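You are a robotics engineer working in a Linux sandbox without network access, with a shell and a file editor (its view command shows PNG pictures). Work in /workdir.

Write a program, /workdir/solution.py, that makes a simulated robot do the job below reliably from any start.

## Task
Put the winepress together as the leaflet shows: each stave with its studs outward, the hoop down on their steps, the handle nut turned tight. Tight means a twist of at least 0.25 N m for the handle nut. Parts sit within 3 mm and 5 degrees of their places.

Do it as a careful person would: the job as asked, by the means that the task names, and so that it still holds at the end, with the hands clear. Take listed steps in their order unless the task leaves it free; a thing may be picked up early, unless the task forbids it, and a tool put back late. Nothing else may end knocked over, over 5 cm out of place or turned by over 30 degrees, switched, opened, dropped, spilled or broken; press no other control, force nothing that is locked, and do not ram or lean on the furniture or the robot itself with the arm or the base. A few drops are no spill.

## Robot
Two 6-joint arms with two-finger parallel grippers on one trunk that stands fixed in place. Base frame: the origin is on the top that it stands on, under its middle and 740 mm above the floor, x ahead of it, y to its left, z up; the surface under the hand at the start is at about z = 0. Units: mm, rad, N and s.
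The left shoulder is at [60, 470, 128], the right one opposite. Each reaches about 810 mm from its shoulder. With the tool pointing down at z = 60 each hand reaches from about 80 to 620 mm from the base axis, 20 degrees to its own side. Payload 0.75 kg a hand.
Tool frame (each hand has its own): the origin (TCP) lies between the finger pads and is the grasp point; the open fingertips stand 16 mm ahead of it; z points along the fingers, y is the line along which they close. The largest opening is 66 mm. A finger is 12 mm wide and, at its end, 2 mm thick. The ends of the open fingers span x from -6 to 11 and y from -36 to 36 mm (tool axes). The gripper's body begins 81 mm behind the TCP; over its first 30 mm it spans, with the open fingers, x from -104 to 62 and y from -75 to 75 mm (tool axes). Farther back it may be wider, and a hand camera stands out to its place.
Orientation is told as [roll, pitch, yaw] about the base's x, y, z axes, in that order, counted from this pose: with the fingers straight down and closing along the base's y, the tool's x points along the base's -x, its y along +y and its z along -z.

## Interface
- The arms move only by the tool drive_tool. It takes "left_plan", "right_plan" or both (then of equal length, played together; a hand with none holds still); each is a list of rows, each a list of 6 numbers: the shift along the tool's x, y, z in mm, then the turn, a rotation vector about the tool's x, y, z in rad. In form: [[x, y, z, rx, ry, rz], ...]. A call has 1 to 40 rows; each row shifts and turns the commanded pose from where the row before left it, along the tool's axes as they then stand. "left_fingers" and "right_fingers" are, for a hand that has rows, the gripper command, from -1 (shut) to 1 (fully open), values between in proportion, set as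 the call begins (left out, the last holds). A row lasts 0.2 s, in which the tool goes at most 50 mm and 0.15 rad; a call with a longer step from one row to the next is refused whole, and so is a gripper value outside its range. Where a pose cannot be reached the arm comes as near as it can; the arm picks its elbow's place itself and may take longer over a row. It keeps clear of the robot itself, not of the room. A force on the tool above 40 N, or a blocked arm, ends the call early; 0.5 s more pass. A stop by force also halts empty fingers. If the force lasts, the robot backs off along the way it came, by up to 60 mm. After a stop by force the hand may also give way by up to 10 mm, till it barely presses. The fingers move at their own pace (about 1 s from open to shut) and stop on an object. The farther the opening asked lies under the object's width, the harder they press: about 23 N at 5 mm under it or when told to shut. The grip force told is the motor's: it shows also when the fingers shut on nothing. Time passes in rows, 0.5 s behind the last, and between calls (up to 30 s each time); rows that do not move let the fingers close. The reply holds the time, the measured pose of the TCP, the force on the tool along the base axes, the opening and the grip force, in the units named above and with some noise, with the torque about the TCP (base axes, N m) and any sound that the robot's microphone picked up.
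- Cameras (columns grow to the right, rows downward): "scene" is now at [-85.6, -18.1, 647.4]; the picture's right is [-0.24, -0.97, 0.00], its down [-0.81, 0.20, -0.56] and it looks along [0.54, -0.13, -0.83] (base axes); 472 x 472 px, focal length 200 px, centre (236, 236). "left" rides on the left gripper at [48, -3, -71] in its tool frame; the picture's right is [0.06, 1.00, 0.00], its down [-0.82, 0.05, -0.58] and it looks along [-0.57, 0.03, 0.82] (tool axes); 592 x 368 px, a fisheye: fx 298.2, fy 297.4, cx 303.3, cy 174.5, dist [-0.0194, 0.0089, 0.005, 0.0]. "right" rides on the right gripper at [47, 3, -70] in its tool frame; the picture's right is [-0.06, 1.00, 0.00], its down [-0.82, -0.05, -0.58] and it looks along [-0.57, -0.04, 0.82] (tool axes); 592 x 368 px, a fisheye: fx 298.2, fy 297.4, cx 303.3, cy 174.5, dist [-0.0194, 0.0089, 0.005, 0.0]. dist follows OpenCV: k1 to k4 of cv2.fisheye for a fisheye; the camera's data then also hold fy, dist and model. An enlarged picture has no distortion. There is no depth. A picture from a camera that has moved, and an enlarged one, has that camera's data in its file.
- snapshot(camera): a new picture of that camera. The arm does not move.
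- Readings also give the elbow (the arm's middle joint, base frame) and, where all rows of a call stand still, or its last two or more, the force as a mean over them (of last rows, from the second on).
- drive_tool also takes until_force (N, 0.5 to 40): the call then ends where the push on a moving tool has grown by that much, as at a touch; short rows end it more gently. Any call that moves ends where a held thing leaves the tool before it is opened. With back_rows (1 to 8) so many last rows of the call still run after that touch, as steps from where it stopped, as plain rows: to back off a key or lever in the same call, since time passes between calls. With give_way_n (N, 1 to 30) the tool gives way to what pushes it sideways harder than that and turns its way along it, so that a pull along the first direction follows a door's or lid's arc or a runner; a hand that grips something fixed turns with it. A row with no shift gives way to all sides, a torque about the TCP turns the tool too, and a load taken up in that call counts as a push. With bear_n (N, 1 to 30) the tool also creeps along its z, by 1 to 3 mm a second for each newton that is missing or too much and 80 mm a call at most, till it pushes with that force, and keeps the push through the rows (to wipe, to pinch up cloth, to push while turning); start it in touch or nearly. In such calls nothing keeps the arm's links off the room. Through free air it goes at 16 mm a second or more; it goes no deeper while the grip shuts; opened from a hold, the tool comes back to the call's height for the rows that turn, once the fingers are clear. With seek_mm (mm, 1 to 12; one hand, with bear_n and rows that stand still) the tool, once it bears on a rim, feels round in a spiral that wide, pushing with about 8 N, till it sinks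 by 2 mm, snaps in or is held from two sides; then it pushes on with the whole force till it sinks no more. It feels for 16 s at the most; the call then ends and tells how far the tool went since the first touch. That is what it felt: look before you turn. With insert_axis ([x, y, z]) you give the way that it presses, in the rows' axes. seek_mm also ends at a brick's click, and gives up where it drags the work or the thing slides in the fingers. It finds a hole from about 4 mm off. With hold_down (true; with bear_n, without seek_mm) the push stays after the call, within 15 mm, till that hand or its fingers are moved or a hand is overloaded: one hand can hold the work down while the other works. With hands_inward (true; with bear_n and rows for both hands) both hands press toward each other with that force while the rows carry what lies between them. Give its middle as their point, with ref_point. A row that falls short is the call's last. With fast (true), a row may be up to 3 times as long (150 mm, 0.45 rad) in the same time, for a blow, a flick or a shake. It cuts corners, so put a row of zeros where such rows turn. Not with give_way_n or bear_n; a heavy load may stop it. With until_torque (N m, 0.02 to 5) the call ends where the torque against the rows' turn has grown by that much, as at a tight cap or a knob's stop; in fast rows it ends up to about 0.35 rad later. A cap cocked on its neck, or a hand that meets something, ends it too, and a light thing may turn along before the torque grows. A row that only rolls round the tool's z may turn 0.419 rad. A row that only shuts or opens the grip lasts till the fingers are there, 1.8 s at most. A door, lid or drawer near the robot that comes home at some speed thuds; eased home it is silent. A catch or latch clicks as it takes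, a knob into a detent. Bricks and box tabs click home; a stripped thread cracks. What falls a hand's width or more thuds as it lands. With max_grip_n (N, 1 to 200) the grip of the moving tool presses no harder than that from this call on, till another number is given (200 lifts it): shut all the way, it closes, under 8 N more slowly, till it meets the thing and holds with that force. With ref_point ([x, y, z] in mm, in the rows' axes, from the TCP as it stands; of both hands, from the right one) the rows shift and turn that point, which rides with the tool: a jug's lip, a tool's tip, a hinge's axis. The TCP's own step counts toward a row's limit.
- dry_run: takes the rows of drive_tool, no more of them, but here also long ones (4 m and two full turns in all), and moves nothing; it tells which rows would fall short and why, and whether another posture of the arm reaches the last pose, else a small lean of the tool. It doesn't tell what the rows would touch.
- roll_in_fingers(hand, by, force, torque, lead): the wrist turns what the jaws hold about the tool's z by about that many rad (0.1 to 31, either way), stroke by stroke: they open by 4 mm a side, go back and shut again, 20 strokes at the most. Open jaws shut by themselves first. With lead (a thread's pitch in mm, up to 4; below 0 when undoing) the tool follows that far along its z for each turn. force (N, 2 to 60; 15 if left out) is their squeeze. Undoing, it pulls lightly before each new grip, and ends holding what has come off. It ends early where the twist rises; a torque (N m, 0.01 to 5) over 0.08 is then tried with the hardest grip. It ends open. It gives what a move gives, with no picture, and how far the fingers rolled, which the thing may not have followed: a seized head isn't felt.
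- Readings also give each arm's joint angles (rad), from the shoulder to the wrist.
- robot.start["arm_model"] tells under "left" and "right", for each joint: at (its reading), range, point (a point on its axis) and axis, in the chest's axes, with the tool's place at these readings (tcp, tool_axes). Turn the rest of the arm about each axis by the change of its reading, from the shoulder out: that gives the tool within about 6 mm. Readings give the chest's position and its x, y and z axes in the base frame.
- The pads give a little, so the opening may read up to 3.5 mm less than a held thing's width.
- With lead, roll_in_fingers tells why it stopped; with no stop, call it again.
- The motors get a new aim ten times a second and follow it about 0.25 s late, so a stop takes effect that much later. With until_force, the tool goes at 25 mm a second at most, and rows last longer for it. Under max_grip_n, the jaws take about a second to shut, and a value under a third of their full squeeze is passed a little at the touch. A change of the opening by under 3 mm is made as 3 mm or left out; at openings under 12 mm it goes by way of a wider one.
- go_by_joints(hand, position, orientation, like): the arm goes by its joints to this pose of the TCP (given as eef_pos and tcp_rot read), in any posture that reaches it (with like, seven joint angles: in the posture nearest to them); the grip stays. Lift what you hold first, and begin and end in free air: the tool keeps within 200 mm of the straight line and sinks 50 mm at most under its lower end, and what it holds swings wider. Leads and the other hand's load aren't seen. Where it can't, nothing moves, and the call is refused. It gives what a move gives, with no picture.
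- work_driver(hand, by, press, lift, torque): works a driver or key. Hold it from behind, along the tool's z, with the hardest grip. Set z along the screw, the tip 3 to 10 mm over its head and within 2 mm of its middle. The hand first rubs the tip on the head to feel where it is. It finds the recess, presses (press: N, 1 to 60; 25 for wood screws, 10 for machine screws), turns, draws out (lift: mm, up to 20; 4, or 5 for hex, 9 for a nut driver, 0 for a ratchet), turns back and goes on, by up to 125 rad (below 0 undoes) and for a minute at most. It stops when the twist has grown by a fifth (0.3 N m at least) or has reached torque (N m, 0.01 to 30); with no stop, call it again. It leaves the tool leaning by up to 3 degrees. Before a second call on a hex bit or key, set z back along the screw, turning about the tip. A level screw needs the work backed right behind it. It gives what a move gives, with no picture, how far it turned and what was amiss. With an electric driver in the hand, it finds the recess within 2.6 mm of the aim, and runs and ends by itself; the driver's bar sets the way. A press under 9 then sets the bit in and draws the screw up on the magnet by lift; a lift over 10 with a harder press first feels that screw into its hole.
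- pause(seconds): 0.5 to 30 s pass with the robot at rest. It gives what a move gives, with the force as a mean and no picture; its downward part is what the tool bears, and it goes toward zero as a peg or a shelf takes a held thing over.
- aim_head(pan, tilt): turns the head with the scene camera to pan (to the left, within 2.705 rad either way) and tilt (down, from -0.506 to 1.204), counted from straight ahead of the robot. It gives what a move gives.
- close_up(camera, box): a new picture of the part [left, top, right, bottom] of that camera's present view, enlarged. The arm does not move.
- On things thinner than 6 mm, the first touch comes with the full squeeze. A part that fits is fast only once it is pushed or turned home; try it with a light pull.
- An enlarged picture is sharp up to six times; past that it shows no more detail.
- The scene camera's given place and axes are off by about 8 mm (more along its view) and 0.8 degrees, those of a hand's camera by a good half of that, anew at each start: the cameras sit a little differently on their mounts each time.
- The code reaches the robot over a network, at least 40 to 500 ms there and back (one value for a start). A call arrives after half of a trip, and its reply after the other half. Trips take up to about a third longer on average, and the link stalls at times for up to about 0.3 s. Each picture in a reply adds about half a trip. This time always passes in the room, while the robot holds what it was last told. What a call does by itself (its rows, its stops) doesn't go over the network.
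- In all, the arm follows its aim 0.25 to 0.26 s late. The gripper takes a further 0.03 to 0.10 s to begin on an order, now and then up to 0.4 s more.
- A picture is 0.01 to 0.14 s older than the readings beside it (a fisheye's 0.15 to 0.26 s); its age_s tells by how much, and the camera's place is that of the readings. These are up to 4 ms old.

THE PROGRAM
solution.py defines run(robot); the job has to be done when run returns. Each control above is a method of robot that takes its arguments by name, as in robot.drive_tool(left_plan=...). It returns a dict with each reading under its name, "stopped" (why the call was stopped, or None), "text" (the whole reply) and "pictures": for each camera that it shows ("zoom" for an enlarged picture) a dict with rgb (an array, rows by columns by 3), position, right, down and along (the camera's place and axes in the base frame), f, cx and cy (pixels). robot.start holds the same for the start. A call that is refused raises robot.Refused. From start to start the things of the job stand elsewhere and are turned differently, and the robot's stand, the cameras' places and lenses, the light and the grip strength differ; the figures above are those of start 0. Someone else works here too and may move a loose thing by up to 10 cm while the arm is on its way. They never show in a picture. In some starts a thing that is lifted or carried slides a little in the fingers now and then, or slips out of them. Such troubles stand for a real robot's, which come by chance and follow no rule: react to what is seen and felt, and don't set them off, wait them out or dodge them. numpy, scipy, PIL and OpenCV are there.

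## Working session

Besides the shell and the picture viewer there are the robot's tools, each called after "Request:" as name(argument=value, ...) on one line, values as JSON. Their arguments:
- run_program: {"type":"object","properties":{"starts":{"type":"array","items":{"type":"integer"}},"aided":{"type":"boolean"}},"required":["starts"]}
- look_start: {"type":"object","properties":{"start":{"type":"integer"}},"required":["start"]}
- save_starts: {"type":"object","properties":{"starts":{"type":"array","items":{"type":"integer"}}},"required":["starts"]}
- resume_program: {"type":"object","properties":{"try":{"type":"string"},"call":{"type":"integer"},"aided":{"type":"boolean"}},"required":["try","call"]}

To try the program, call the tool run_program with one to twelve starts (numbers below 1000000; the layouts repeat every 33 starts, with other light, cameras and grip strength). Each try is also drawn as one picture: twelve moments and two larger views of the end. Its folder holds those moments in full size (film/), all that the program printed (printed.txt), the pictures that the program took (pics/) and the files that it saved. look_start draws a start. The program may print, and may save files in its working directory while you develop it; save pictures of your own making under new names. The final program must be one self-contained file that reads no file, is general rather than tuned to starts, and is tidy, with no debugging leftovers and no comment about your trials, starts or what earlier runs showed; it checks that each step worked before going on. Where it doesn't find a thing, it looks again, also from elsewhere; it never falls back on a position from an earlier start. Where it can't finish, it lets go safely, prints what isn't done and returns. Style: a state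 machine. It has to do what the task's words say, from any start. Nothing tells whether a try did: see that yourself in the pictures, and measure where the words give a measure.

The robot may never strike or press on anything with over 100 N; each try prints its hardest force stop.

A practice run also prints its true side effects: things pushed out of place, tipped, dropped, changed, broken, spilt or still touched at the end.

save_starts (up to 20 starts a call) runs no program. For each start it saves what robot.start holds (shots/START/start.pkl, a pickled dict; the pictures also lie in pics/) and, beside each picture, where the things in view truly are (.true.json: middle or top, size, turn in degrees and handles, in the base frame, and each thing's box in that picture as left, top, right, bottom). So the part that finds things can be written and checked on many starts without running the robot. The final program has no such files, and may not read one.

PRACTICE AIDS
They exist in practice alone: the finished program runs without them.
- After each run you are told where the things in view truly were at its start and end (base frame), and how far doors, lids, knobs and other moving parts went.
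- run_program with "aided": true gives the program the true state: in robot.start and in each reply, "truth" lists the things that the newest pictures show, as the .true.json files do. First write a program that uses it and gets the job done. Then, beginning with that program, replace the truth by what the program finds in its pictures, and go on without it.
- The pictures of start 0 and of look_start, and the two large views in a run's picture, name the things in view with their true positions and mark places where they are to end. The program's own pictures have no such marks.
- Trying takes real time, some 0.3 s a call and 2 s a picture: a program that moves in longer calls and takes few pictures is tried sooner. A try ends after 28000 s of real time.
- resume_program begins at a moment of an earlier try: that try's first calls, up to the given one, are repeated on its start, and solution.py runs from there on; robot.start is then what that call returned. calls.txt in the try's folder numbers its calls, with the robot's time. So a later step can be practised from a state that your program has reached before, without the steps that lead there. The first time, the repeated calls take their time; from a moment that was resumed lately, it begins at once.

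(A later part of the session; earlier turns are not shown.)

```bash
cd /workdir; cat src/40_kinematics.py src/45_robot.py src/50_space.py
```

```text
# ---------------------------------------------------------------- kinematics

JOINTS = [0, 1, 3, 4, 5, 6]


class Chain:
    """An arm of waist, shoulder, elbow and a three-joint wrist, with its sizes from the robot's own model."""

    def __init__(self, model, chest):
        points = np.array(model["point"]) + chest
        self.shoulder = points[1]
        upper = points[3] - points[1]
        self.upper, self.fore = length(upper), length(points[5] - points[3])
        self.hand = length(np.array(model["tcp"]) + chest - points[5])
        self.sense = np.sign(model["axis"][0][2])
        outward = heading(self.sense * model["at"][0])
        self.crook = math.atan2(upper @ outward, upper[2]) - model["at"][1]
        self.limits = np.array(model["range"])[JOINTS]

    def links(self, q):
        """The elbow, the wrist, the tool's pose and the six joint axes."""
        waist = about_z(self.sense * q[0])
        elbow = self.shoulder + self.upper * (waist @ about_y(q[1] + self.crook))[:, 2]
        fore = waist @ about_y(q[1] + q[2]) @ about_z(self.sense * q[3])
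        wrist = elbow + self.fore * fore[:, 2]
        tool = fore @ about_y(q[4]) @ about_z(self.sense * q[5])
        axes = [self.sense * UP, waist[:, 1], waist[:, 1], self.sense * fore[:, 2], fore[:, 1], self.sense * tool[:, 2]]
        return elbow, wrist, pose(wrist + self.hand * tool[:, 2], tool), np.array(axes)

    def forward(self, q):
        return self.links(q)[2]

    def jacobian(self, q):
        elbow, wrist, tool, axes = self.links(q)
        pivots = np.array([self.shoulder, self.shoulder, elbow, wrist, wrist, wrist])
        return np.r_[np.cross(axes, tool[:3, 3] - pivots).T, axes.T]

    def solve(self, tool):
        """The joint angles for a pose, elbow up, or None where it is too far or too near."""
        way = tool[:3, 3] - self.hand * tool[:3, 2] - self.shoulder
        far = length(way)
        if not 100 < far < self.upper + self.fore - 0.5:
            return None
        bearing, slope = math.atan2(way[1], way[0]), math.atan2(math.hypot(way[0], way[1]), way[2])
        upper = slope - math.acos((far ** 2 + self.upper ** 2 - self.fore ** 2) / (2 * far * self.upper))
        fore = slope + math.acos((far ** 2 + self.fore ** 2 - self.upper ** 2) / (2 * far * self.fore))
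        wrist = (about_z(bearing) @ about_y(fore)).T @ tool[:3, :3]
        return np.array([self.sense * bearing, upper - self.crook, fore - upper + self.crook,
                         self.sense * math.atan2(wrist[1, 2], wrist[0, 2]), math.acos(np.clip(wrist[2, 2], -1, 1)),
                         self.sense * math.atan2(wrist[2, 1], -wrist[2, 0])])


# ---------------------------------------------------------------- the robot

LEAST_STEP = np.array([0.8, 1.0, 1.2, 1.8, 1.8, 2.5]) / 1000
READING_NOISE = np.array([0.1, 0.1, 0.1, 0.0008, 0.0008, 0.0008])
JOINT_NOISE = 0.0006
MOST_BIAS = 0.04
MOST_ROWS = 40


class Setback(Exception):
    """A step did not work out."""


class Link:
    """The robot's controls and its latest readings."""

    def __init__(self, robot):
        self.robot, self.readings, self.rested = robot, robot.start, True

    def move(self, control, **arguments):
        self.readings, self.rested = getattr(self.robot, control)(**arguments), control == "pause"
        return self.readings["stopped"]

    def rest(self):
        if not self.rested:
            self.move("pause", seconds=0.5)

    def close_up(self, camera, window):
        self.rest()
        return self.robot.close_up(camera=camera, box=[float(edge) for edge in window])["pictures"]["zoom"]


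class Camera:
    """A camera's lens, and the colour that the table has in its pictures."""

    def __init__(self, link, name):
        self.link, self.name, self.lens, self.table = link, name, link.readings["pictures"][name], None
        self.size = np.array(self.lens["rgb"].shape[1::-1], float)

    def pixels_of(self, frame, points):
        seen, lens = apply(inverse(frame), np.atleast_2d(points)), self.lens
        aside = np.maximum(np.linalg.norm(seen[:, :2], axis=1), 1e-9)
        angle = np.minimum(np.arctan2(aside, seen[:, 2]), 1.4)
        spread = angle * np.polyval(np.r_[lens["dist"][::-1], 1.0], angle ** 2) if "dist" in lens else np.tan(angle)
        return [lens["cx"], lens["cy"]] + lens["f"] * seen[:, :2] * (spread / aside)[:, None]

    def sees(self, frame, points):
        pixels = self.pixels_of(frame, points)
        return ((pixels > 0) & (pixels < self.size)).all(1)

    def picture(self, frame, points, border):
        """An enlarged picture of some points, with a border of so many mm round them."""
        pixels = self.pixels_of(frame, points)
        pixels = np.clip(pixels, 20.0, self.size - 20.0)
        border = max(20.0, border * self.lens["f"] / length(np.mean(points, 0) - frame[:3, 3]))
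        middle = (pixels.min(0) + pixels.max(0)) / 2
        half = np.clip(np.ptp(pixels, axis=0) / 2 + border, self.size[0] / 12, 190.0)
        return self.link.close_up(self.name, np.r_[np.maximum(middle - half, 0), np.minimum(middle + half, self.size)])


class Head:
    """The scene camera. Its error is how it truly sits, in its own axes."""

    def __init__(self, link):
        self.link, self.camera, self.error = link, Camera(link, "scene"), np.eye(4)
        self.read_pose = camera_pose(self.camera.lens)

    @property
    def eye(self):
        return self.read_pose @ self.error

    def aim(self, pan, tilt):
        self.link.move("aim_head", pan=pan, tilt=tilt)
        self.read_pose = camera_pose(self.link.close_up("scene", np.r_[0.0, 0.0, self.camera.size]))

    def look(self, points, border, robot_parts):
        picture = self.camera.picture(self.eye, points, border)
        return View(picture, camera_pose(picture) @ self.error, self.camera.table, robot_parts)


class Arm:
    """An arm with its gripper and camera.

    The true joint angles lie off the readings by fixed offsets. A joint comes to rest off its aim by its sag, and
    short of that by its play. Ways holds the direction in which each joint went last, and bias what is left over.
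    """

    def __init__(self, link, name):
        start = link.readings
        self.link, self.name, self.camera = link, name, Camera(link, name)
        self.chain = Chain(start["arm_model"][name], np.array(start["chest position"]))
        self.read_mount = inverse(self.read_pose) @ camera_pose(self.camera.lens)
        self.mount, self.offsets = self.read_mount, np.zeros(6)
        self.command, self.adrift, self.ways, self.bias = self.read_pose, True, np.zeros(6), np.zeros(6)
        self.base = Thing(ARM_BASE, pose(self.chain.shoulder * [1, 1, 0]))
        self.home = self.chain.solve(pose(self.chain.shoulder * [0, 0.96, 0] + [250, 0, 330], TOOL_DOWN))

    def reading(self, name):
        return np.array(self.link.readings[f"{self.name}_{name}"], float)

    @property
    def read_pose(self):
        return pose(self.reading("eef_pos"), Rotation.from_euler("xyz", self.reading("tcp_rot")).as_matrix() @ TOOL_DOWN)

    @property
    def angles(self):
        """The true joint angles, from the joints' readings and the finer reading of the tool's pose."""
        read = self.reading("joint angles")[JOINTS]
        slope = self.chain.jacobian(read) / READING_NOISE[:, None]
        error = difference(self.read_pose, self.chain.forward(read)) / READING_NOISE
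        return read + np.linalg.solve(slope.T @ slope + np.eye(6) / JOINT_NOISE ** 2, slope.T @ error) + self.offsets

    @property
    def tool(self):
        return self.chain.forward(self.angles)

    @property
    def opening(self):
        return float(self.reading("opening"))

    def can_hold(self, angles):
        """Whether the arm can work in a posture with room to spare in each joint."""
        low, high = self.chain.limits.T
        spare = np.minimum(angles - self.offsets - low, high - angles + self.offsets).min()
        return spare > 0.08 and angles[4] > 0.35 and abs(angles[3]) < 1.7 and angles[2] - self.chain.crook > 0.42

    def reach(self, tool):
        angles = self.chain.solve(tool)
        return angles if angles is not None and self.can_hold(angles) else None

    def posture(self, tool):
        angles = self.chain.solve(tool)
        if angles is None:
            raise Setback(f"the {self.name} arm cannot reach that far")
        return angles

    def body(self, angles=None, opening=None):
        """The fingers, the palm, the forearm and the upper arm."""
        elbow, wrist, tool, axes = self.chain.links(self.angles if angles is None else angles)
        parts = [Thing(fingers_shape(round(self.opening if opening is None else opening)), tool), Thing(PALM, tool)]
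        for start, end in ((elbow, wrist), (self.chain.shoulder, elbow)):
            along = unit(end - start)
            parts.append(Thing(ARM_LINK, pose(start, np.c_[np.cross(axes[1], along), axes[1], along])))
        return parts

    def look(self, points, border):
        self.link.rest()
        eye = self.tool @ self.mount
        return View(self.camera.picture(eye, points, border), eye, self.camera.table, self.body()[:1])

    def slack(self, angles):
        """Where the joints come to rest, counted from their aims. The shoulder's sag and play grow with the reach."""
        _, wrist, tool, _ = self.chain.links(angles)
        reach = length((0.5 * (wrist + tool[:3, 3]) - self.chain.shoulder)[:2])
        sag, play = np.array([[0, 0.037 * reach, 11, 0, 0, 0], [2.7, 0.028 * reach, 4.2, 2.2, 2.2, 2.2]]) / 1000
        return sag - self.ways * play + self.bias

    def aim_for(self, angles):
        return self.chain.forward(angles - self.offsets - self.slack(angles))

    def lose_track(self):
        """The robot has changed the commanded pose by itself, to about where the tool is."""
        self.adrift, self.ways, self.bias = True, np.array([0.0, 1.0, 1.0, 0.0, 0.0, 0.0]), np.zeros(6)
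        self.command = self.aim_for(self.angles)

    def regain_track(self):
        """Commands the present pose outright, in free air."""
        self.command = self.aim_for(self.angles)
        orientation = Rotation.from_matrix(self.command[:3, :3] @ TOOL_DOWN).as_euler("xyz")
        try:
            self.link.move("go_by_joints", hand=self.name, position=self.command[:3, 3].tolist(),
                           orientation=orientation.tolist(), like=self.reading("joint angles").tolist())
            self.adrift = False
        except self.link.robot.Refused:
            pass

    def drive(self, commands, **options):
        """Plays some commanded poses, and tells why the robot stopped, if it did."""
        rows = rows_through(self.command, commands)
        self.command = commands[-1]
        for first in range(0, len(rows), MOST_ROWS):
            stopped = self.link.move("drive_tool", **{f"{self.name}_plan": rows[first:first + MOST_ROWS]}, **options)
            if stopped or any(words in self.link.readings["text"] for words in ("now the measured one", "out of reach")):
                self.lose_track()
                return stopped or "it fell short"
        return None

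    def is_allowed(self, corners):
        """Whether the robot, which keeps clear of its own body, would let the arm go by some joint angles."""
        path = np.linspace([self.angles] + corners[:-1], corners, MOST_ROWS // len(corners) + 1)[1:]
        tools = [self.command] + [self.aim_for(angles) for angles in path.swapaxes(0, 1).reshape(-1, 6)]
        rows = [row_between(start, end) for start, end in zip(tools, tools[1:])]
        return "every row is in reach" in self.link.robot.dry_run(**{f"{self.name}_plan": rows})["text"]

    def follow(self, path, touching=False, **options):
        """Goes through some joint angles, each joint aimed beyond its play. Only a touching move may be stopped."""
        anchor, commands = self.angles, []
        for angles in path:
            moved = np.abs(angles - anchor) > LEAST_STEP
            self.ways, anchor = np.where(moved, np.sign(angles - anchor), self.ways), np.where(moved, angles, anchor)
            commands.append(self.aim_for(anchor))
        stopped = self.drive(commands, **options)
        if touching:
            return stopped
        if stopped:
            raise Setback(f"the {self.name} arm was stopped: {stopped}")
        self.bias = np.clip(self.bias + self.angles - anchor, -MOST_BIAS, MOST_BIAS)
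        return None

    def travel(self, corners):
        """Goes by the joints from corner to corner, easing off at each."""
        if self.adrift:
            self.regain_track()
        path = []
        for start, end in zip([self.angles] + list(corners), corners):
            tools = [self.chain.forward(angles) for angles in np.linspace(start, end, 9)]
            rows = max(max(length(second[:3, 3] - first[:3, 3]) / 32.0, turn_of(first, second) / 0.11)
                       for first, second in zip(tools, tools[1:]))
            path += [start + part * (end - start) for part in eased(8 * rows)]
        self.follow(path)

    def line(self, start, end, pace):
        """The joint angles along a straight line of the tool, at so many mm a row."""
        change = difference(end, start)
        return [self.posture(nudged(start, part * change))
                for part in eased(max(length(change[:3]), 300 * length(change[3:])) / pace)]

    def glide(self, end, pace=15.0, **options):
        return self.follow(self.line(self.tool, end, pace), **options)

    def settle(self, tool, point=FINGERTIP, tolerance=0.6, tries=5):
        """Corrects the arm until a point of the tool is where it should be."""
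        for _ in range(tries):
            error = difference(tool, self.tool, point)
            if length(error[:3]) < tolerance and length(error[3:]) < 0.008:
                break
            self.follow([self.posture(tool)] * 2)

    def set_fingers(self, opening, **options):
        """Opens or shuts the fingers, and tells how wide they then are."""
        self.drive([self.command] * 2, **{f"{self.name}_fingers": min(2 * opening / WIDEST - 1, 1.0)}, **options)
        return self.opening


def row_between(start, end):
    step = inverse(start) @ end
    return np.r_[step[:3, 3], rotvec(step)].tolist()


def rows_through(start, tools):
    """The rows that take the tool through some poses, with any step that is too long for one row split up."""
    rows = []
    for end in tools:
        change = difference(end, start)
        count = 1 + int(max(length(change[:3]) / 48.0, length(change[3:]) / 0.145))
        steps = [nudged(start, change * k / count) for k in range(count + 1)]
        rows, start = rows + [row_between(first, second) for first, second in zip(steps, steps[1:])], end
    return rows


def eased(rows):
    """Parts of a whole way that start and end gently, with no step longer than one in so many rows."""
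    count = math.ceil(rows) + 3
    speeds = np.minimum(np.minimum(np.arange(count) + 0.5, count - 0.5 - np.arange(count)), 3.0)
    return np.cumsum(speeds) / speeds.sum()


# ---------------------------------------------------------------- free space

MARGIN = 15.0
CRUISING_HEIGHT = 55.0
LEVERS = np.array([520.0, 520.0, 400.0, 200.0, 260.0, 110.0])
DETOURS = ((0, 0, 35), (0, 0, 80), (0, 0, 140), (70, 0, 60), (70, 0, 140), (160, 0, 30), (160, 0, 140),
           (30, 110, 30), (30, -110, 30))
MOST_STRAYS = 400


def sweep(start, end):
    """The farthest that any part of the arm may go between two postures."""
    return float(np.abs(end - start) @ LEVERS)


class Space:
    """Where an arm can go among some things, with its fingers at an opening and perhaps a load in the tool's frame."""

    def __init__(self, arm, things, opening, load, margin):
        self.arm, self.things, self.opening, self.load, self.margin = arm, list(things), opening, load, margin
        clouds = [thing.points for thing in self.things]
        self.lows, self.highs = np.array([c.min(0) for c in clouds]), np.array([c.max(0) for c in clouds])

    def room(self, angles):
        """How far the hand, its load and the forearm are from any thing, and how high they are over the table."""
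        parts = self.arm.body(angles, self.opening)[:3]
        if self.load is not None:
            parts.append(self.load.at(parts[0].pose @ self.load.pose))
        gap, height = self.margin + 30.0, math.inf
        for part in parts:
            points = part.points
            low, high = points.min(0), points.max(0)
            apart = np.linalg.norm(np.maximum(np.maximum(self.lows - high, low - self.highs), 0), axis=1)
            for index in np.argsort(apart):
                if apart[index] >= gap or gap < 0:
                    break
                gap = min(gap, part.gap(self.things[index], gap))
            height = min(height, low[2])
        return np.array([gap, height])

    def passable(self, start, end, needed):
        part, whole = 0.0, sweep(start, end) + 1e-9
        while part < 1:
            angles = start + part * (end - start)
            spare = (self.room(angles) - needed(angles)).min()
            if spare < 0:
                return False
            part += (spare + 8.0) / whole
        return True

    def corners(self, start, goal):
        """Postures worth going by, the nearest first: over the ends, drawn back from them, and to either side."""
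        found = [self.arm.home]
        for angles in (start, goal):
            tool = self.arm.chain.forward(angles)
            back = unit((self.arm.chain.shoulder - tool[:3, 3]) * [1, 1, 0])
            found += [self.arm.reach(shifted(tool, near * back + aside * np.cross(UP, back) + up * UP))
                      for near, aside, up in DETOURS]
        return sorted((angles for angles in found if angles is not None),
                      key=lambda angles: sweep(start, angles) + sweep(angles, goal))

    def strays(self, ways):
        """Postures at random near the ends of the ways found so far."""
        random = np.random.default_rng(0)
        for count in range(MOST_STRAYS):
            tips = ways[count % 2]
            step = random.normal(size=6) * [1.0, 1.0, 1.0, 0.2, 0.7, 0.2] - [0.0, 0.5, 0.0, 0.0, 0.0, 0.0]
            angles = tips[random.integers(len(tips))][-1] + step * random.choice([15.0, 35.0, 70.0]) / LEVERS
            if self.arm.can_hold(angles):
                yield angles

    def route(self, start, goal):
        """The corners of a clear way to some joint angles, or None. The margins shrink to what its ends allow."""
        wanted = np.array([self.margin, CRUISING_HEIGHT])
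        ends = [(self.arm.chain.forward(angles), self.room(angles)) for angles in (start, goal)]

        def needed(angles):
            tool = self.arm.chain.forward(angles)
            return np.min([wanted] + [room - 1.5 + np.array([0.08, 0.3]) * length(tool[:3, 3] - end[:3, 3])
                                      for end, room in ends], axis=0)

        def extended(tips, angles):
            nearest = sorted(tips, key=lambda way: sweep(way[-1], angles))[:3]
            return next((way + [angles] for way in nearest if self.passable(way[-1], angles, needed)), None)

        if self.passable(start, goal, needed):
            return [goal]
        ways = ([[start]], [[goal]])
        for angles in itertools.chain(self.corners(start, goal), self.strays(ways)):
            if (self.room(angles) > needed(angles)).all():
                there, back = (extended(tips, angles) for tips in ways)
                if there and back:
                    return self.shortened(there + back[-2::-1], needed)
                for tips, way in zip(ways, (there, back)):
                    tips += [way] if way else []
        return None

    def shortened(self, way, needed):
        corners, here = [], 0
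        while here < len(way) - 1:
            here = next((index for index in range(len(way) - 1, here + 1, -1)
                         if self.passable(way[here], way[index], needed)), here + 1)
            corners.append(way[here])
        return corners

    def go(self, goal):
        if sweep(self.arm.angles, goal) < 12.0:
            return
        corners = self.route(self.arm.angles, goal)
        if corners is None:
            raise Setback(f"the {self.arm.name} arm has no clear way")
        self.arm.travel(corners)


def vantages(space, point):
    """The joint angles from which the hand's camera has a point in view behind the fingertips, the safest first."""
    arm, found = space.arm, []
    sight = unit(FINGERTIP - arm.mount[:3, 3])
    for yaw, lean, distance in itertools.product(range(0, 360, 30), (-25, -10, 5, 20, 35, 50), (240, 290, 340)):
        axes = leaning(yaw * DEGREE, lean * DEGREE)
        angles = arm.reach(pose(point - axes @ (arm.mount[:3, 3] + distance * sight), axes))
        if angles is not None and abs(angles[5]) < 2.4 and (space.room(angles) > [space.margin, 130]).all():
            found.append((distance + 2 * abs(lean - 10) + 40 * abs(angles[5]) + 60 * abs(angles[3]), angles))
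    return [angles for _, angles in sorted(found, key=lambda pair: pair[0])]
```

```bash
cd /workdir; cat src/55_room.py src/58_calibration.py src/60_holds.py
```

```text
# ---------------------------------------------------------------- the room as the robot knows it

HEAD_TILT = 0.95
SEEN = 0.62
SCENE_ERROR = (8.0, 8.0, 8.0, 0.014, 0.014, 0.014)
DRIFT = (1.2, 1.2, 1.2)
STOCK = {HOOP: 1, PLATE: 1, DISC: 1, SPACER: 2, WASHER: 1, NUT: 1, STAVE: 10}


class Room:
    """The robot, the pan with what is fitted to it, and what else stands on the table."""

    def __init__(self, robot):
        self.link = Link(robot)
        self.head, self.arms = Head(self.link), [Arm(self.link, "left"), Arm(self.link, "right")]
        self.robot_base = [Thing(CAMERA_POLE, np.eye(4))] + [arm.base for arm in self.arms]
        self.pan, self.leaflet, self.rack = None, None, None
        self.fitted, self.loose, self.racked = [], [], []

    def things(self, *without):
        known = self.robot_base + [self.pan, self.leaflet, self.rack] + self.fitted + self.loose
        return [thing for thing in known if thing is not None and thing not in without]

    def missing(self, kind):
        return STOCK[kind] - sum(part.kind is kind for part in self.fitted + self.loose)

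    def forget(self, part):
        self.loose, self.racked = ([other for other in parts if other is not part] for parts in (self.loose, self.racked))

    def group_of(self, part):
        """A part, and all that would move with it."""
        return [part] + [thing for thing in [self.rack] + self.racked if part in self.racked and thing is not part]

    def park(self, arm):
        if np.abs(arm.angles - arm.home).max() > 0.12:
            self.space(arm, arm.opening).go(arm.home)

    def other(self, arm):
        return self.arms[1 - self.arms.index(arm)]

    def space(self, arm, opening, load=None, without=(), margin=MARGIN):
        other = self.other(arm)
        return Space(arm, self.things(*without) + other.body(other.home), opening, load, margin)

    def scene_view(self, points, border):
        return self.head.look(points, border, [part for arm in self.arms for part in arm.body()])

    def second_sight(self, thing, first, drift=np.zeros(3)):
        """The scene camera's sight of a thing that a hand's camera has in sight.

        The two cameras place it apart by a known drift, and by three more unknowns.
        """
        view = self.scene_view(thing.points, 20.0)
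        return Sight(view, thing.shape, lambda x: shifted(first.placing(x), -drift - x[6:]),
                     self.things(thing) + view.robot_parts)

    def fit_twice_seen(self, arm, part, likely, possible, starts):
        """Fits a resting part as a hand's camera and the scene camera show it."""
        sights = sights_of([arm.look(part.points, 15.0)], [part], self.things(part), part.pose[:3, 3])
        sights.append(self.second_sight(part, sights[0]))
        return surest_fit(sights, likely + DRIFT, possible + DRIFT, starts)

    def overview(self):
        views = [self.scene_view([[240.0, y, 0.0]], 400.0) for y in (300.0, -300.0)]
        self.head.camera.table = table_colour(views, self.things())
        for view in views:
            view.table = self.head.camera.table
        return views

    def find_pan(self):
        views = self.overview()
        for place in spot(views, PAN, self.robot_base):
            fit = fit_pan([self.scene_view([place + 90 * UP], 140.0)], place)
            if fit.support > 0.6:
                self.pan = Thing(PAN.shape, levelled(fit.pose), PAN)
                return self.align_head()
        raise Setback("the pan is not to be seen")

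    def align_head(self):
        """Corrects the scene camera's pose by the pan's."""
        view = self.scene_view([self.pan.middle], 140.0)
        rough = best_fit([view], [[self.pan.at(shifted(self.pan.pose, [x, y, 0]))] for x in (-8, 8) for y in (-8, 8)],
                         (15.0, 15.0, 15.0, 0.02, 0.02, 0.03), 12.0, self.fitted)
        eye = view.camera[:3, 3]
        start = difference(rough.pose, self.pan.pose, apply(inverse(self.pan.pose), eye))
        fit = fit_things([view], [self.pan], SCENE_ERROR, 3.0, self.fitted, eye, start)
        if fit.support > 0.5:
            self.head.error = self.head.error @ inverse(view.camera) @ self.pan.pose @ inverse(fit.pose) @ view.camera

    def survey(self):
        """Looks for the leaflet, the rack and the loose parts with the scene camera."""
        views = self.overview()
        self.find_rack(views)
        for part in [part for part in self.loose if part not in self.racked]:
            self.confirm(part)
        board = self.scene_view([[560.0, self.pan.pose[1, 3], 100.0]], 300.0)
        leaflet = find_leaflet(views + [board], self.things(self.leaflet))
        self.leaflet = self.leaflet if leaflet is None else Thing(LEAFLET.shape, leaflet, LEAFLET)
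        for kind in STOCK:
            self.find_on_table(kind, views, self.scene_view)

    def rack_searches(self, views):
        """Views of where the rack may be, each with guesses at the rack and its staves."""
        if self.rack:
            group = [self.rack] + self.racked
            yield self.scene_view([self.rack.pose[:3, 3] + 55 * UP], 175.0), [group]
            view = self.scene_view([self.rack.pose[:3, 3] + 55 * UP], 280.0)
            yield view, [moved(group, frame) for frame in moved_rack_guesses(view, group)]
        else:
            group = [Thing(RACK.shape, np.eye(4), RACK)] + [Thing(STAVE.shape, slot, STAVE) for slot in SLOTS]
            for place in spot(views, RACK, self.things(), 2):
                view = self.scene_view([place + 55 * UP], 175.0)
                yield view, [moved(group, frame) for frame in rack_guesses(view, place)]

    def find_rack(self, views):
        others = self.things(self.rack, *self.racked)
        for view, guesses in self.rack_searches(views):
            rough = best_fit([view], guesses, LEVEL, 14.0, others)
            fit, group = fit_facing([view], moved(guesses[0], rough.pose), LEVEL, others)
            note("rack", fit, fit.pose[:3, 3], fit.merit)
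            if fit.support > 0.55:
                self.loose = [part for part in self.loose if part not in self.racked]
                self.rack, *self.racked = moved(group, levelled(fit.pose))
                self.loose += self.racked
                return

    def confirm(self, part):
        """Forgets a part unless it is still to be seen where it was, or is hidden there."""
        fit = fit_things([self.scene_view(part.points, 30.0)], [part], RESTING, 6.0, self.things(part))
        if fit.support > SEEN:
            part.pose = fit.pose
        elif fit.samples > 25:
            self.forget(part)

    def find_on_table(self, kind, views, look):
        """Looks for the missing parts of a kind, in the rack's empty slots and wherever the views show their colour."""
        if kind is STAVE and self.rack:
            slots = [self.rack.pose @ slot for slot in SLOTS]
            empty = [slot for slot in slots if all(length(slot[:3, 3] - part.pose[:3, 3]) > 12 for part in self.loose)]
            self.find_among(kind, [[slot, slot @ standing([0, 0, 0], math.pi)] for slot in empty], RESTING, look)
        if self.missing(kind):
            self.find_among(kind, resting_guesses(views, kind, self.things(), self.missing(kind) + 4), RESTING, look)

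    def find_among(self, kind, places, spread, look):
        """Takes a close look at some places, each a list of poses, until no part of a kind is missing."""
        for frames in places:
            if not self.missing(kind):
                return
            guesses = [[Thing(kind.shape, frame, kind)] for frame in frames]
            view = look([guess.middle for (guess,) in guesses], kind.shape.radius + 35.0)
            fit = best_fit([view], guesses, spread, 10.0, self.things())
            part = Thing(kind.shape, fit.pose, kind)
            note("find", fit, fit.pose[:3, 3], kind.name, round(fit.merit, 2))
            if fit.support > SEEN and fit.merit > 0.42 and all(length(part.middle - other.middle) > 10 for other in self.loose):
                self.loose.append(part)

    def search(self, kind, point, seat_guesses):
        """Looks round a point with a hand's camera for the missing parts of a kind."""
        for arm in sorted(self.arms, key=lambda arm: length(arm.chain.shoulder - point)):
            space = self.space(arm, WIDEST, margin=25.0)
            corners = next(filter(None, (space.route(arm.angles, goal) for goal in vantages(space, point)[:3])), None)
            if corners:
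                self.park(self.other(arm))
                arm.set_fingers(WIDEST)
                arm.travel(corners)
                self.find_among(kind, seat_guesses, ON_PRESS, arm.look)
                self.find_on_table(kind, [arm.look([point], 300.0)], arm.look)
                return


# ---------------------------------------------------------------- calibration

OFFSET_SPREAD = np.array([0.02, 0.02, 0.02, 0.06, 0.06, 0.06])
MOUNT_SPREAD = np.array([5.0, 5.0, 5.0, 0.008, 0.008, 0.008])
ARM_NOISE = np.diag([0.3, 0.3, 0.3, 0.001, 0.001, 0.001]) ** 2
PAN_VIEWS = 5


def whitening(covariance):
    return np.linalg.cholesky(np.linalg.inv(covariance)).T


class Calibration:
    """Finds the joints' offsets, the hand cameras' mounts and the pan's true place.

    The fingers in a hand camera's pictures give its mount, and the pan as seen from several sides gives the rest.
    """

    def __init__(self, room):
        self.room, self.first_guess = room, room.pan.pose
        self.mounts = {arm: (arm.read_mount, np.diag(1 / MOUNT_SPREAD)) for arm in room.arms}
        self.sightings, self.x = [], np.zeros(27)

    def measure_mount(self, arm):
        sights = []
        for opening in (24.0, WIDEST):
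            arm.set_fingers(opening)
            shape = fingers_shape(round(arm.opening, 1))
            view = arm.look(apply(arm.tool, [[4, -48, 15], [4, 48, 15], [-10, 0, -25]]), 12.0)
            arm.camera.table = view.table = np.median(view.rgb[:view.rgb.shape[0] // 2].reshape(-1, 3), 0)
            view.camera = arm.read_mount
            sights.append(Sight(view, shape, lambda x: nudged(np.eye(4), x, arm.read_mount[:3, 3])))
        starts = [np.r_[shift, 0, 0, 0] for shift in itertools.product((-9, 0, 9), range(-12, 13, 4), (-9, 0, 9))]
        rough = max((Fit(sights, MOUNT_SPREAD, 4.0, start) for start in starts), key=lambda fit: fit.merit)
        fit = Fit(sights, MOUNT_SPREAD, 1.2, rough.x)
        note("mount", fit, fit.x)
        if fit.support < 0.75:
            raise Setback(f"the {arm.name} camera does not show its fingers")
        arm.mount = inverse(fit.pose) @ arm.read_mount
        self.mounts[arm] = (arm.mount, whitening(fit.covariance))

    def sight_pan(self, arm):
        pan, known = self.room.pan, any(sighting[0] is arm for sighting in self.sightings)
        view = arm.look([pan.middle], 120.0 if known else 160.0)
        places = [pan.pose[:3, 3]] + ([] if known else spot([view], PAN, [], 1))
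        guesses = [[pan.at(standing(place, yaw_of(pan.pose) + turn))]
                   for place in places for turn in ((0.0,) if known else (-0.1, 0.0, 0.1))]
        spread = (30.0, 30.0, 30.0, 0.08, 0.08, 0.1)
        rough = best_fit([view], guesses, spread, 10.0 if known else 16.0, self.room.things(pan)).pose
        fit = fit_things([view], [pan.at(rough)], spread, 3.0, self.room.things(pan))
        note("pan", fit, difference(fit.pose, pan.pose, PAN.shape.middle))
        if fit.support > 0.65 and turn_of(fit.pose, pan.pose) < 0.27:
            self.add(arm, view, fit)

    def add(self, arm, view, fit):
        read = arm.chain.solve(view.camera @ inverse(arm.mount)) - arm.offsets
        self.sightings.append((arm, read, inverse(view.camera) @ fit.pose, whitening(fit.covariance + ARM_NOISE)))
        self.x = least_squares(self.misfit, self.x, loss="soft_l1", x_scale="jac").x
        self.room.pan.pose, models = self.model(self.x)
        for each, (offsets, mount, _) in models.items():
            each.offsets, each.mount = offsets, mount

    def model(self, x):
        pan = nudged(self.first_guess, np.r_[x[:2], 0, 0, 0, x[2]])
        return pan, {arm: (own[:6], nudged(self.mounts[arm][0], own[6:]), own[6:])
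                     for arm, own in zip(self.room.arms, x[3:].reshape(2, 12))}

    def misfit(self, x):
        pan, models = self.model(x)
        errors = [x[:3] / [15.0, 15.0, 0.03]]
        for arm, (offsets, _, change) in models.items():
            errors += [offsets / OFFSET_SPREAD, self.mounts[arm][1] @ change]
        for arm, read, seen, weight in self.sightings:
            offsets, mount, _ = models[arm]
            errors.append(weight @ difference(arm.chain.forward(read + offsets) @ mount @ seen, pan, PAN.shape.middle))
        return np.concatenate(errors)

    def calibrate(self, arm):
        self.measure_mount(arm)
        visited = []
        for _ in range(2 * PAN_VIEWS):
            count = sum(sighting[0] is arm for sighting in self.sightings)
            if count == PAN_VIEWS:
                return
            space = self.room.space(arm, WIDEST, margin=25.0 if count else 60.0)
            postures = vantages(space, self.room.pan.middle)
            if not postures:
                break
            goal = max(postures, key=lambda angles: min((length((angles - other) * LEVERS) for other in visited), default=0))
            visited.append(goal)
            corners = space.route(arm.angles, goal)
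            if corners is not None:
                arm.travel(corners)
                self.sight_pan(arm)
        raise Setback(f"the {arm.name} camera does not find the pan")


# ---------------------------------------------------------------- choosing how to move a part

STANDOFF = 45.0
WORK_GAP = 3.0
HANDING_OVER = 25.0
FALLEN = 50 * DEGREE
LEANS = (0, 15, -15, 25, -25, 35, -35, 45)


class Hold:
    """A way to hold a part: its pose in the tool's frame, its width between the fingers, and their opening.

    The point is where the fingertips reach down to on the upright part, and the tool faces and leans so many degrees.
    """

    def __init__(self, point, yaw, lean, width, spare):
        axes = leaning(yaw * DEGREE, lean * DEGREE)
        self.pose = inverse(pose(point + 5.0 * abs(math.sin(lean * DEGREE)) * UP - axes @ FINGERTIP, axes))
        self.width, self.opening, self.cost = width, min(width + spare, WIDEST), (lean / 12) ** 2

    def tool_for(self, frame):
        return frame @ inverse(self.pose)


def holds_at(point, yaws, width, spare, leans=LEANS):
    return [Hold(point, yaw, lean, width, spare) for yaw in yaws for lean in leans]


def against_hoop(yaw, lean):
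    """The pose in which the shut fingers just touch the hoop from outside."""
    radius = 90.0
    for _ in range(5):
        hold = Hold((radius, 0, 5), yaw, lean, 0.0, 0.0)
        radius -= Thing(fingers_shape(0), np.eye(4)).gap(Thing(HOOP.shape, hold.pose), 30.0)
    return hold


HOLDS = {DISC: holds_at((0, 0, 7), [0], 28.0, 24.0), PLATE: holds_at((0, 0, 19), [0], 44.0, 22.0),
         SPACER: holds_at((0, 0, 9), [0], 50.0, 16.0), WASHER: holds_at((0, 0, 3.2), [0], 38.0, 20.0),
         HOOP: holds_at((68.7, 0, 8), [90, -90], 4.6, 12.0), NUT: holds_at((0, 0, 26), [0, 180], 14.0, 20.0),
         STAVE: holds_at((-2.5, 0, 93.2), [90, -90], 7.0, 14.0)}
RIGHTING_HOLDS = {STAVE: holds_at((0, 0, 66), [0, 180], 28.0, 20.0, (-45, -55, -65)),
                  SPACER: holds_at((0, 0, 10), [0], 50.0, 16.0, (-45, -55, 45))}
HOOP_NUDGES = [against_hoop(yaw, lean) for yaw in (90, -90) for lean in LEANS]


def turned_every_way(frame):
    return [frame @ standing([0, 0, 0], yaw * DEGREE) for yaw in range(0, 360, 12)]


class Place:
    """Where a part is taken or left.

    It has the poses that will do, the depth by which the part there sits in its socket or on the spindle, the most
    that the part may slide down by itself where the hand cannot follow it all the way, and the turn it is to be given.
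    """

    def __init__(self, frames, depth=0.0, most_slide=0.0, turn=0.0):
        self.frames, self.depth, self.most_slide, self.turn = frames, depth, most_slide, turn
        self.stroke = max(depth + 18.0, 38.0)


class Stop:
    """An arm's stop at a place: the part's pose, and how far it slides down after the fingers let go."""

    def __init__(self, arm, hold, place, frame, slide, cost):
        self.arm, self.hold, self.place, self.frame, self.slide, self.cost = arm, hold, place, frame, slide, cost

    def posture(self, height):
        return self.arm.posture(self.hold.tool_for(raised(self.frame, height)))


def backed_off(tool, distance=STANDOFF):
    return tool @ pose([0, 0, -distance])


def strain(arm, angles):
    """How awkward a posture is: stretched out, with the wrist nearly straight or much twisted, or cramped."""
    bend = angles[2] - arm.chain.crook
    gap = Thing(PALM, arm.chain.forward(angles)).gap(arm.base, 45.0) if bend > 2.1 else 45.0
    return (6 * max(1.0 - bend, 0)) ** 2 + (5 * max(0.9 - angles[4], 0)) ** 2 + (angles[3] / 0.6) ** 2 \
        + (angles[5] / 1.6) ** 2 + ((45.0 - gap) / 5) ** 2


def best_stop(space, hold, place):
    """The easiest stop with a hold at a place, or None if the arm cannot work there."""
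    arm, candidates = space.arm, []
    for frame in place.frames:
        tools = [hold.tool_for(raised(frame, place.stroke)), hold.tool_for(frame), backed_off(hold.tool_for(frame))]
        tools += [backed_off(hold.tool_for(screwed(frame, place.turn)))] if place.turn else []
        postures = [arm.reach(tool) for tool in tools]
        if all(angles is not None and abs(angles[5] - postures[0][5]) < math.pi for angles in postures):
            cramped = arm.reach(hold.tool_for(raised(frame, place.stroke + 40))) is None
            candidates.append((max(strain(arm, angles) for angles in postures) + 6 * cramped, frame, postures[0]))
    for cost, frame, above in sorted(candidates, key=lambda candidate: candidate[0]):
        for slide in np.arange(0.0, place.most_slide + 1, 4.0):
            tool = hold.tool_for(raised(frame, slide))
            postures = (arm.reach(tool), arm.reach(backed_off(tool, STANDOFF / 2)), arm.reach(backed_off(tool)), above)
            if all(angles is not None and (space.room(angles) > [WORK_GAP, 1.5]).all() for angles in postures):
                return Stop(arm, hold, place, frame, slide, cost + hold.cost / 2 + slide / 6)
    return None


class Mover:
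    """Chooses the arm and the hold for moving a part, by way of a rest on the table if no hold serves both ends."""

    def __init__(self, room, part):
        self.room, self.part, self.spaces = room, part, {}

    def ways(self, holds):
        return list(itertools.product(self.room.arms, holds))

    def at_rest(self, frame, depth=0.0):
        frames = [frame]
        if self.part.kind is SPACER and tilt_of(frame) > FALLEN:
            frames.append(frame @ pose(SPACER.height * UP, about_y(math.pi)))
        if self.part.kind.round:
            frames = [turned for frame in frames for turned in turned_every_way(frame)]
        return Place(frames, depth)

    def stops(self, place, ways):
        found = {}
        for arm, hold in ways:
            if (arm, hold.opening) not in self.spaces:
                self.spaces[arm, hold.opening] = self.room.space(arm, hold.opening, without=[self.part])
            found[arm, hold] = best_stop(self.spaces[arm, hold.opening], hold, place)
        return {way: stop for way, stop in found.items() if stop}

    @staticmethod
    def pairs(first, second, extra=0.0):
        return [(first[way].cost + second[way].cost + extra, first[way], second[way]) for way in first if way in second]

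    def rests(self, arms):
        """Free places on the table, those first that are roomy and within easy reach of some arms."""
        things, spots = self.room.things(self.part), []
        for x, y in itertools.product(range(75, 480, 35), range(-350, 351, 35)):
            there = self.part.at(standing([x, y, 0]))
            gap = min(there.gap(thing, 90.0) for thing in things)
            far = max(length(arm.chain.shoulder[:2] - [x, y]) for arm in arms)
            if gap > 25:
                spots.append((0.1 * math.hypot(x - 200, y) + (max(far - 500, 0) / 10) ** 2 - gap, [x, y, 0.0]))
        yaws = (0.0,) if self.part.kind.round else np.arange(0, 2 * math.pi / self.part.kind.turns_alike, math.pi / 4)
        return [self.at_rest(standing(spot, yaw)) for _, spot in sorted(spots)[:6] for yaw in yaws]

    def choices(self, target):
        """The costs, and the stops at which to take the part and to leave it."""
        kind, frame = self.part.kind, self.part.pose
        aside, rise = length(frame[:2, 3] - target.frames[0][:2, 3]), frame[2, 3] - target.frames[0][2, 3]
        holds = RIGHTING_HOLDS.get(kind, []) if tilt_of(frame) > FALLEN else HOLDS[kind]
        taking = self.stops(self.at_rest(frame, max(target.depth - rise, 0) if aside < 15 else 0.0), self.ways(holds))
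        leaving = self.stops(target, self.ways(HOLDS[kind]))
        found = self.pairs(taking, leaving)
        if taking and leaving and all(cost > HANDING_OVER for cost, _, _ in found):
            for rest in self.rests([min(stops.values(), key=lambda stop: stop.cost).arm for stops in (taking, leaving)]):
                resting = self.stops(rest, taking.keys() | leaving.keys())
                onward = [cost for cost, _, _ in self.pairs(resting, leaving)]
                found += self.pairs(taking, resting, min(onward) + HANDING_OVER) if onward else []
        return found
```

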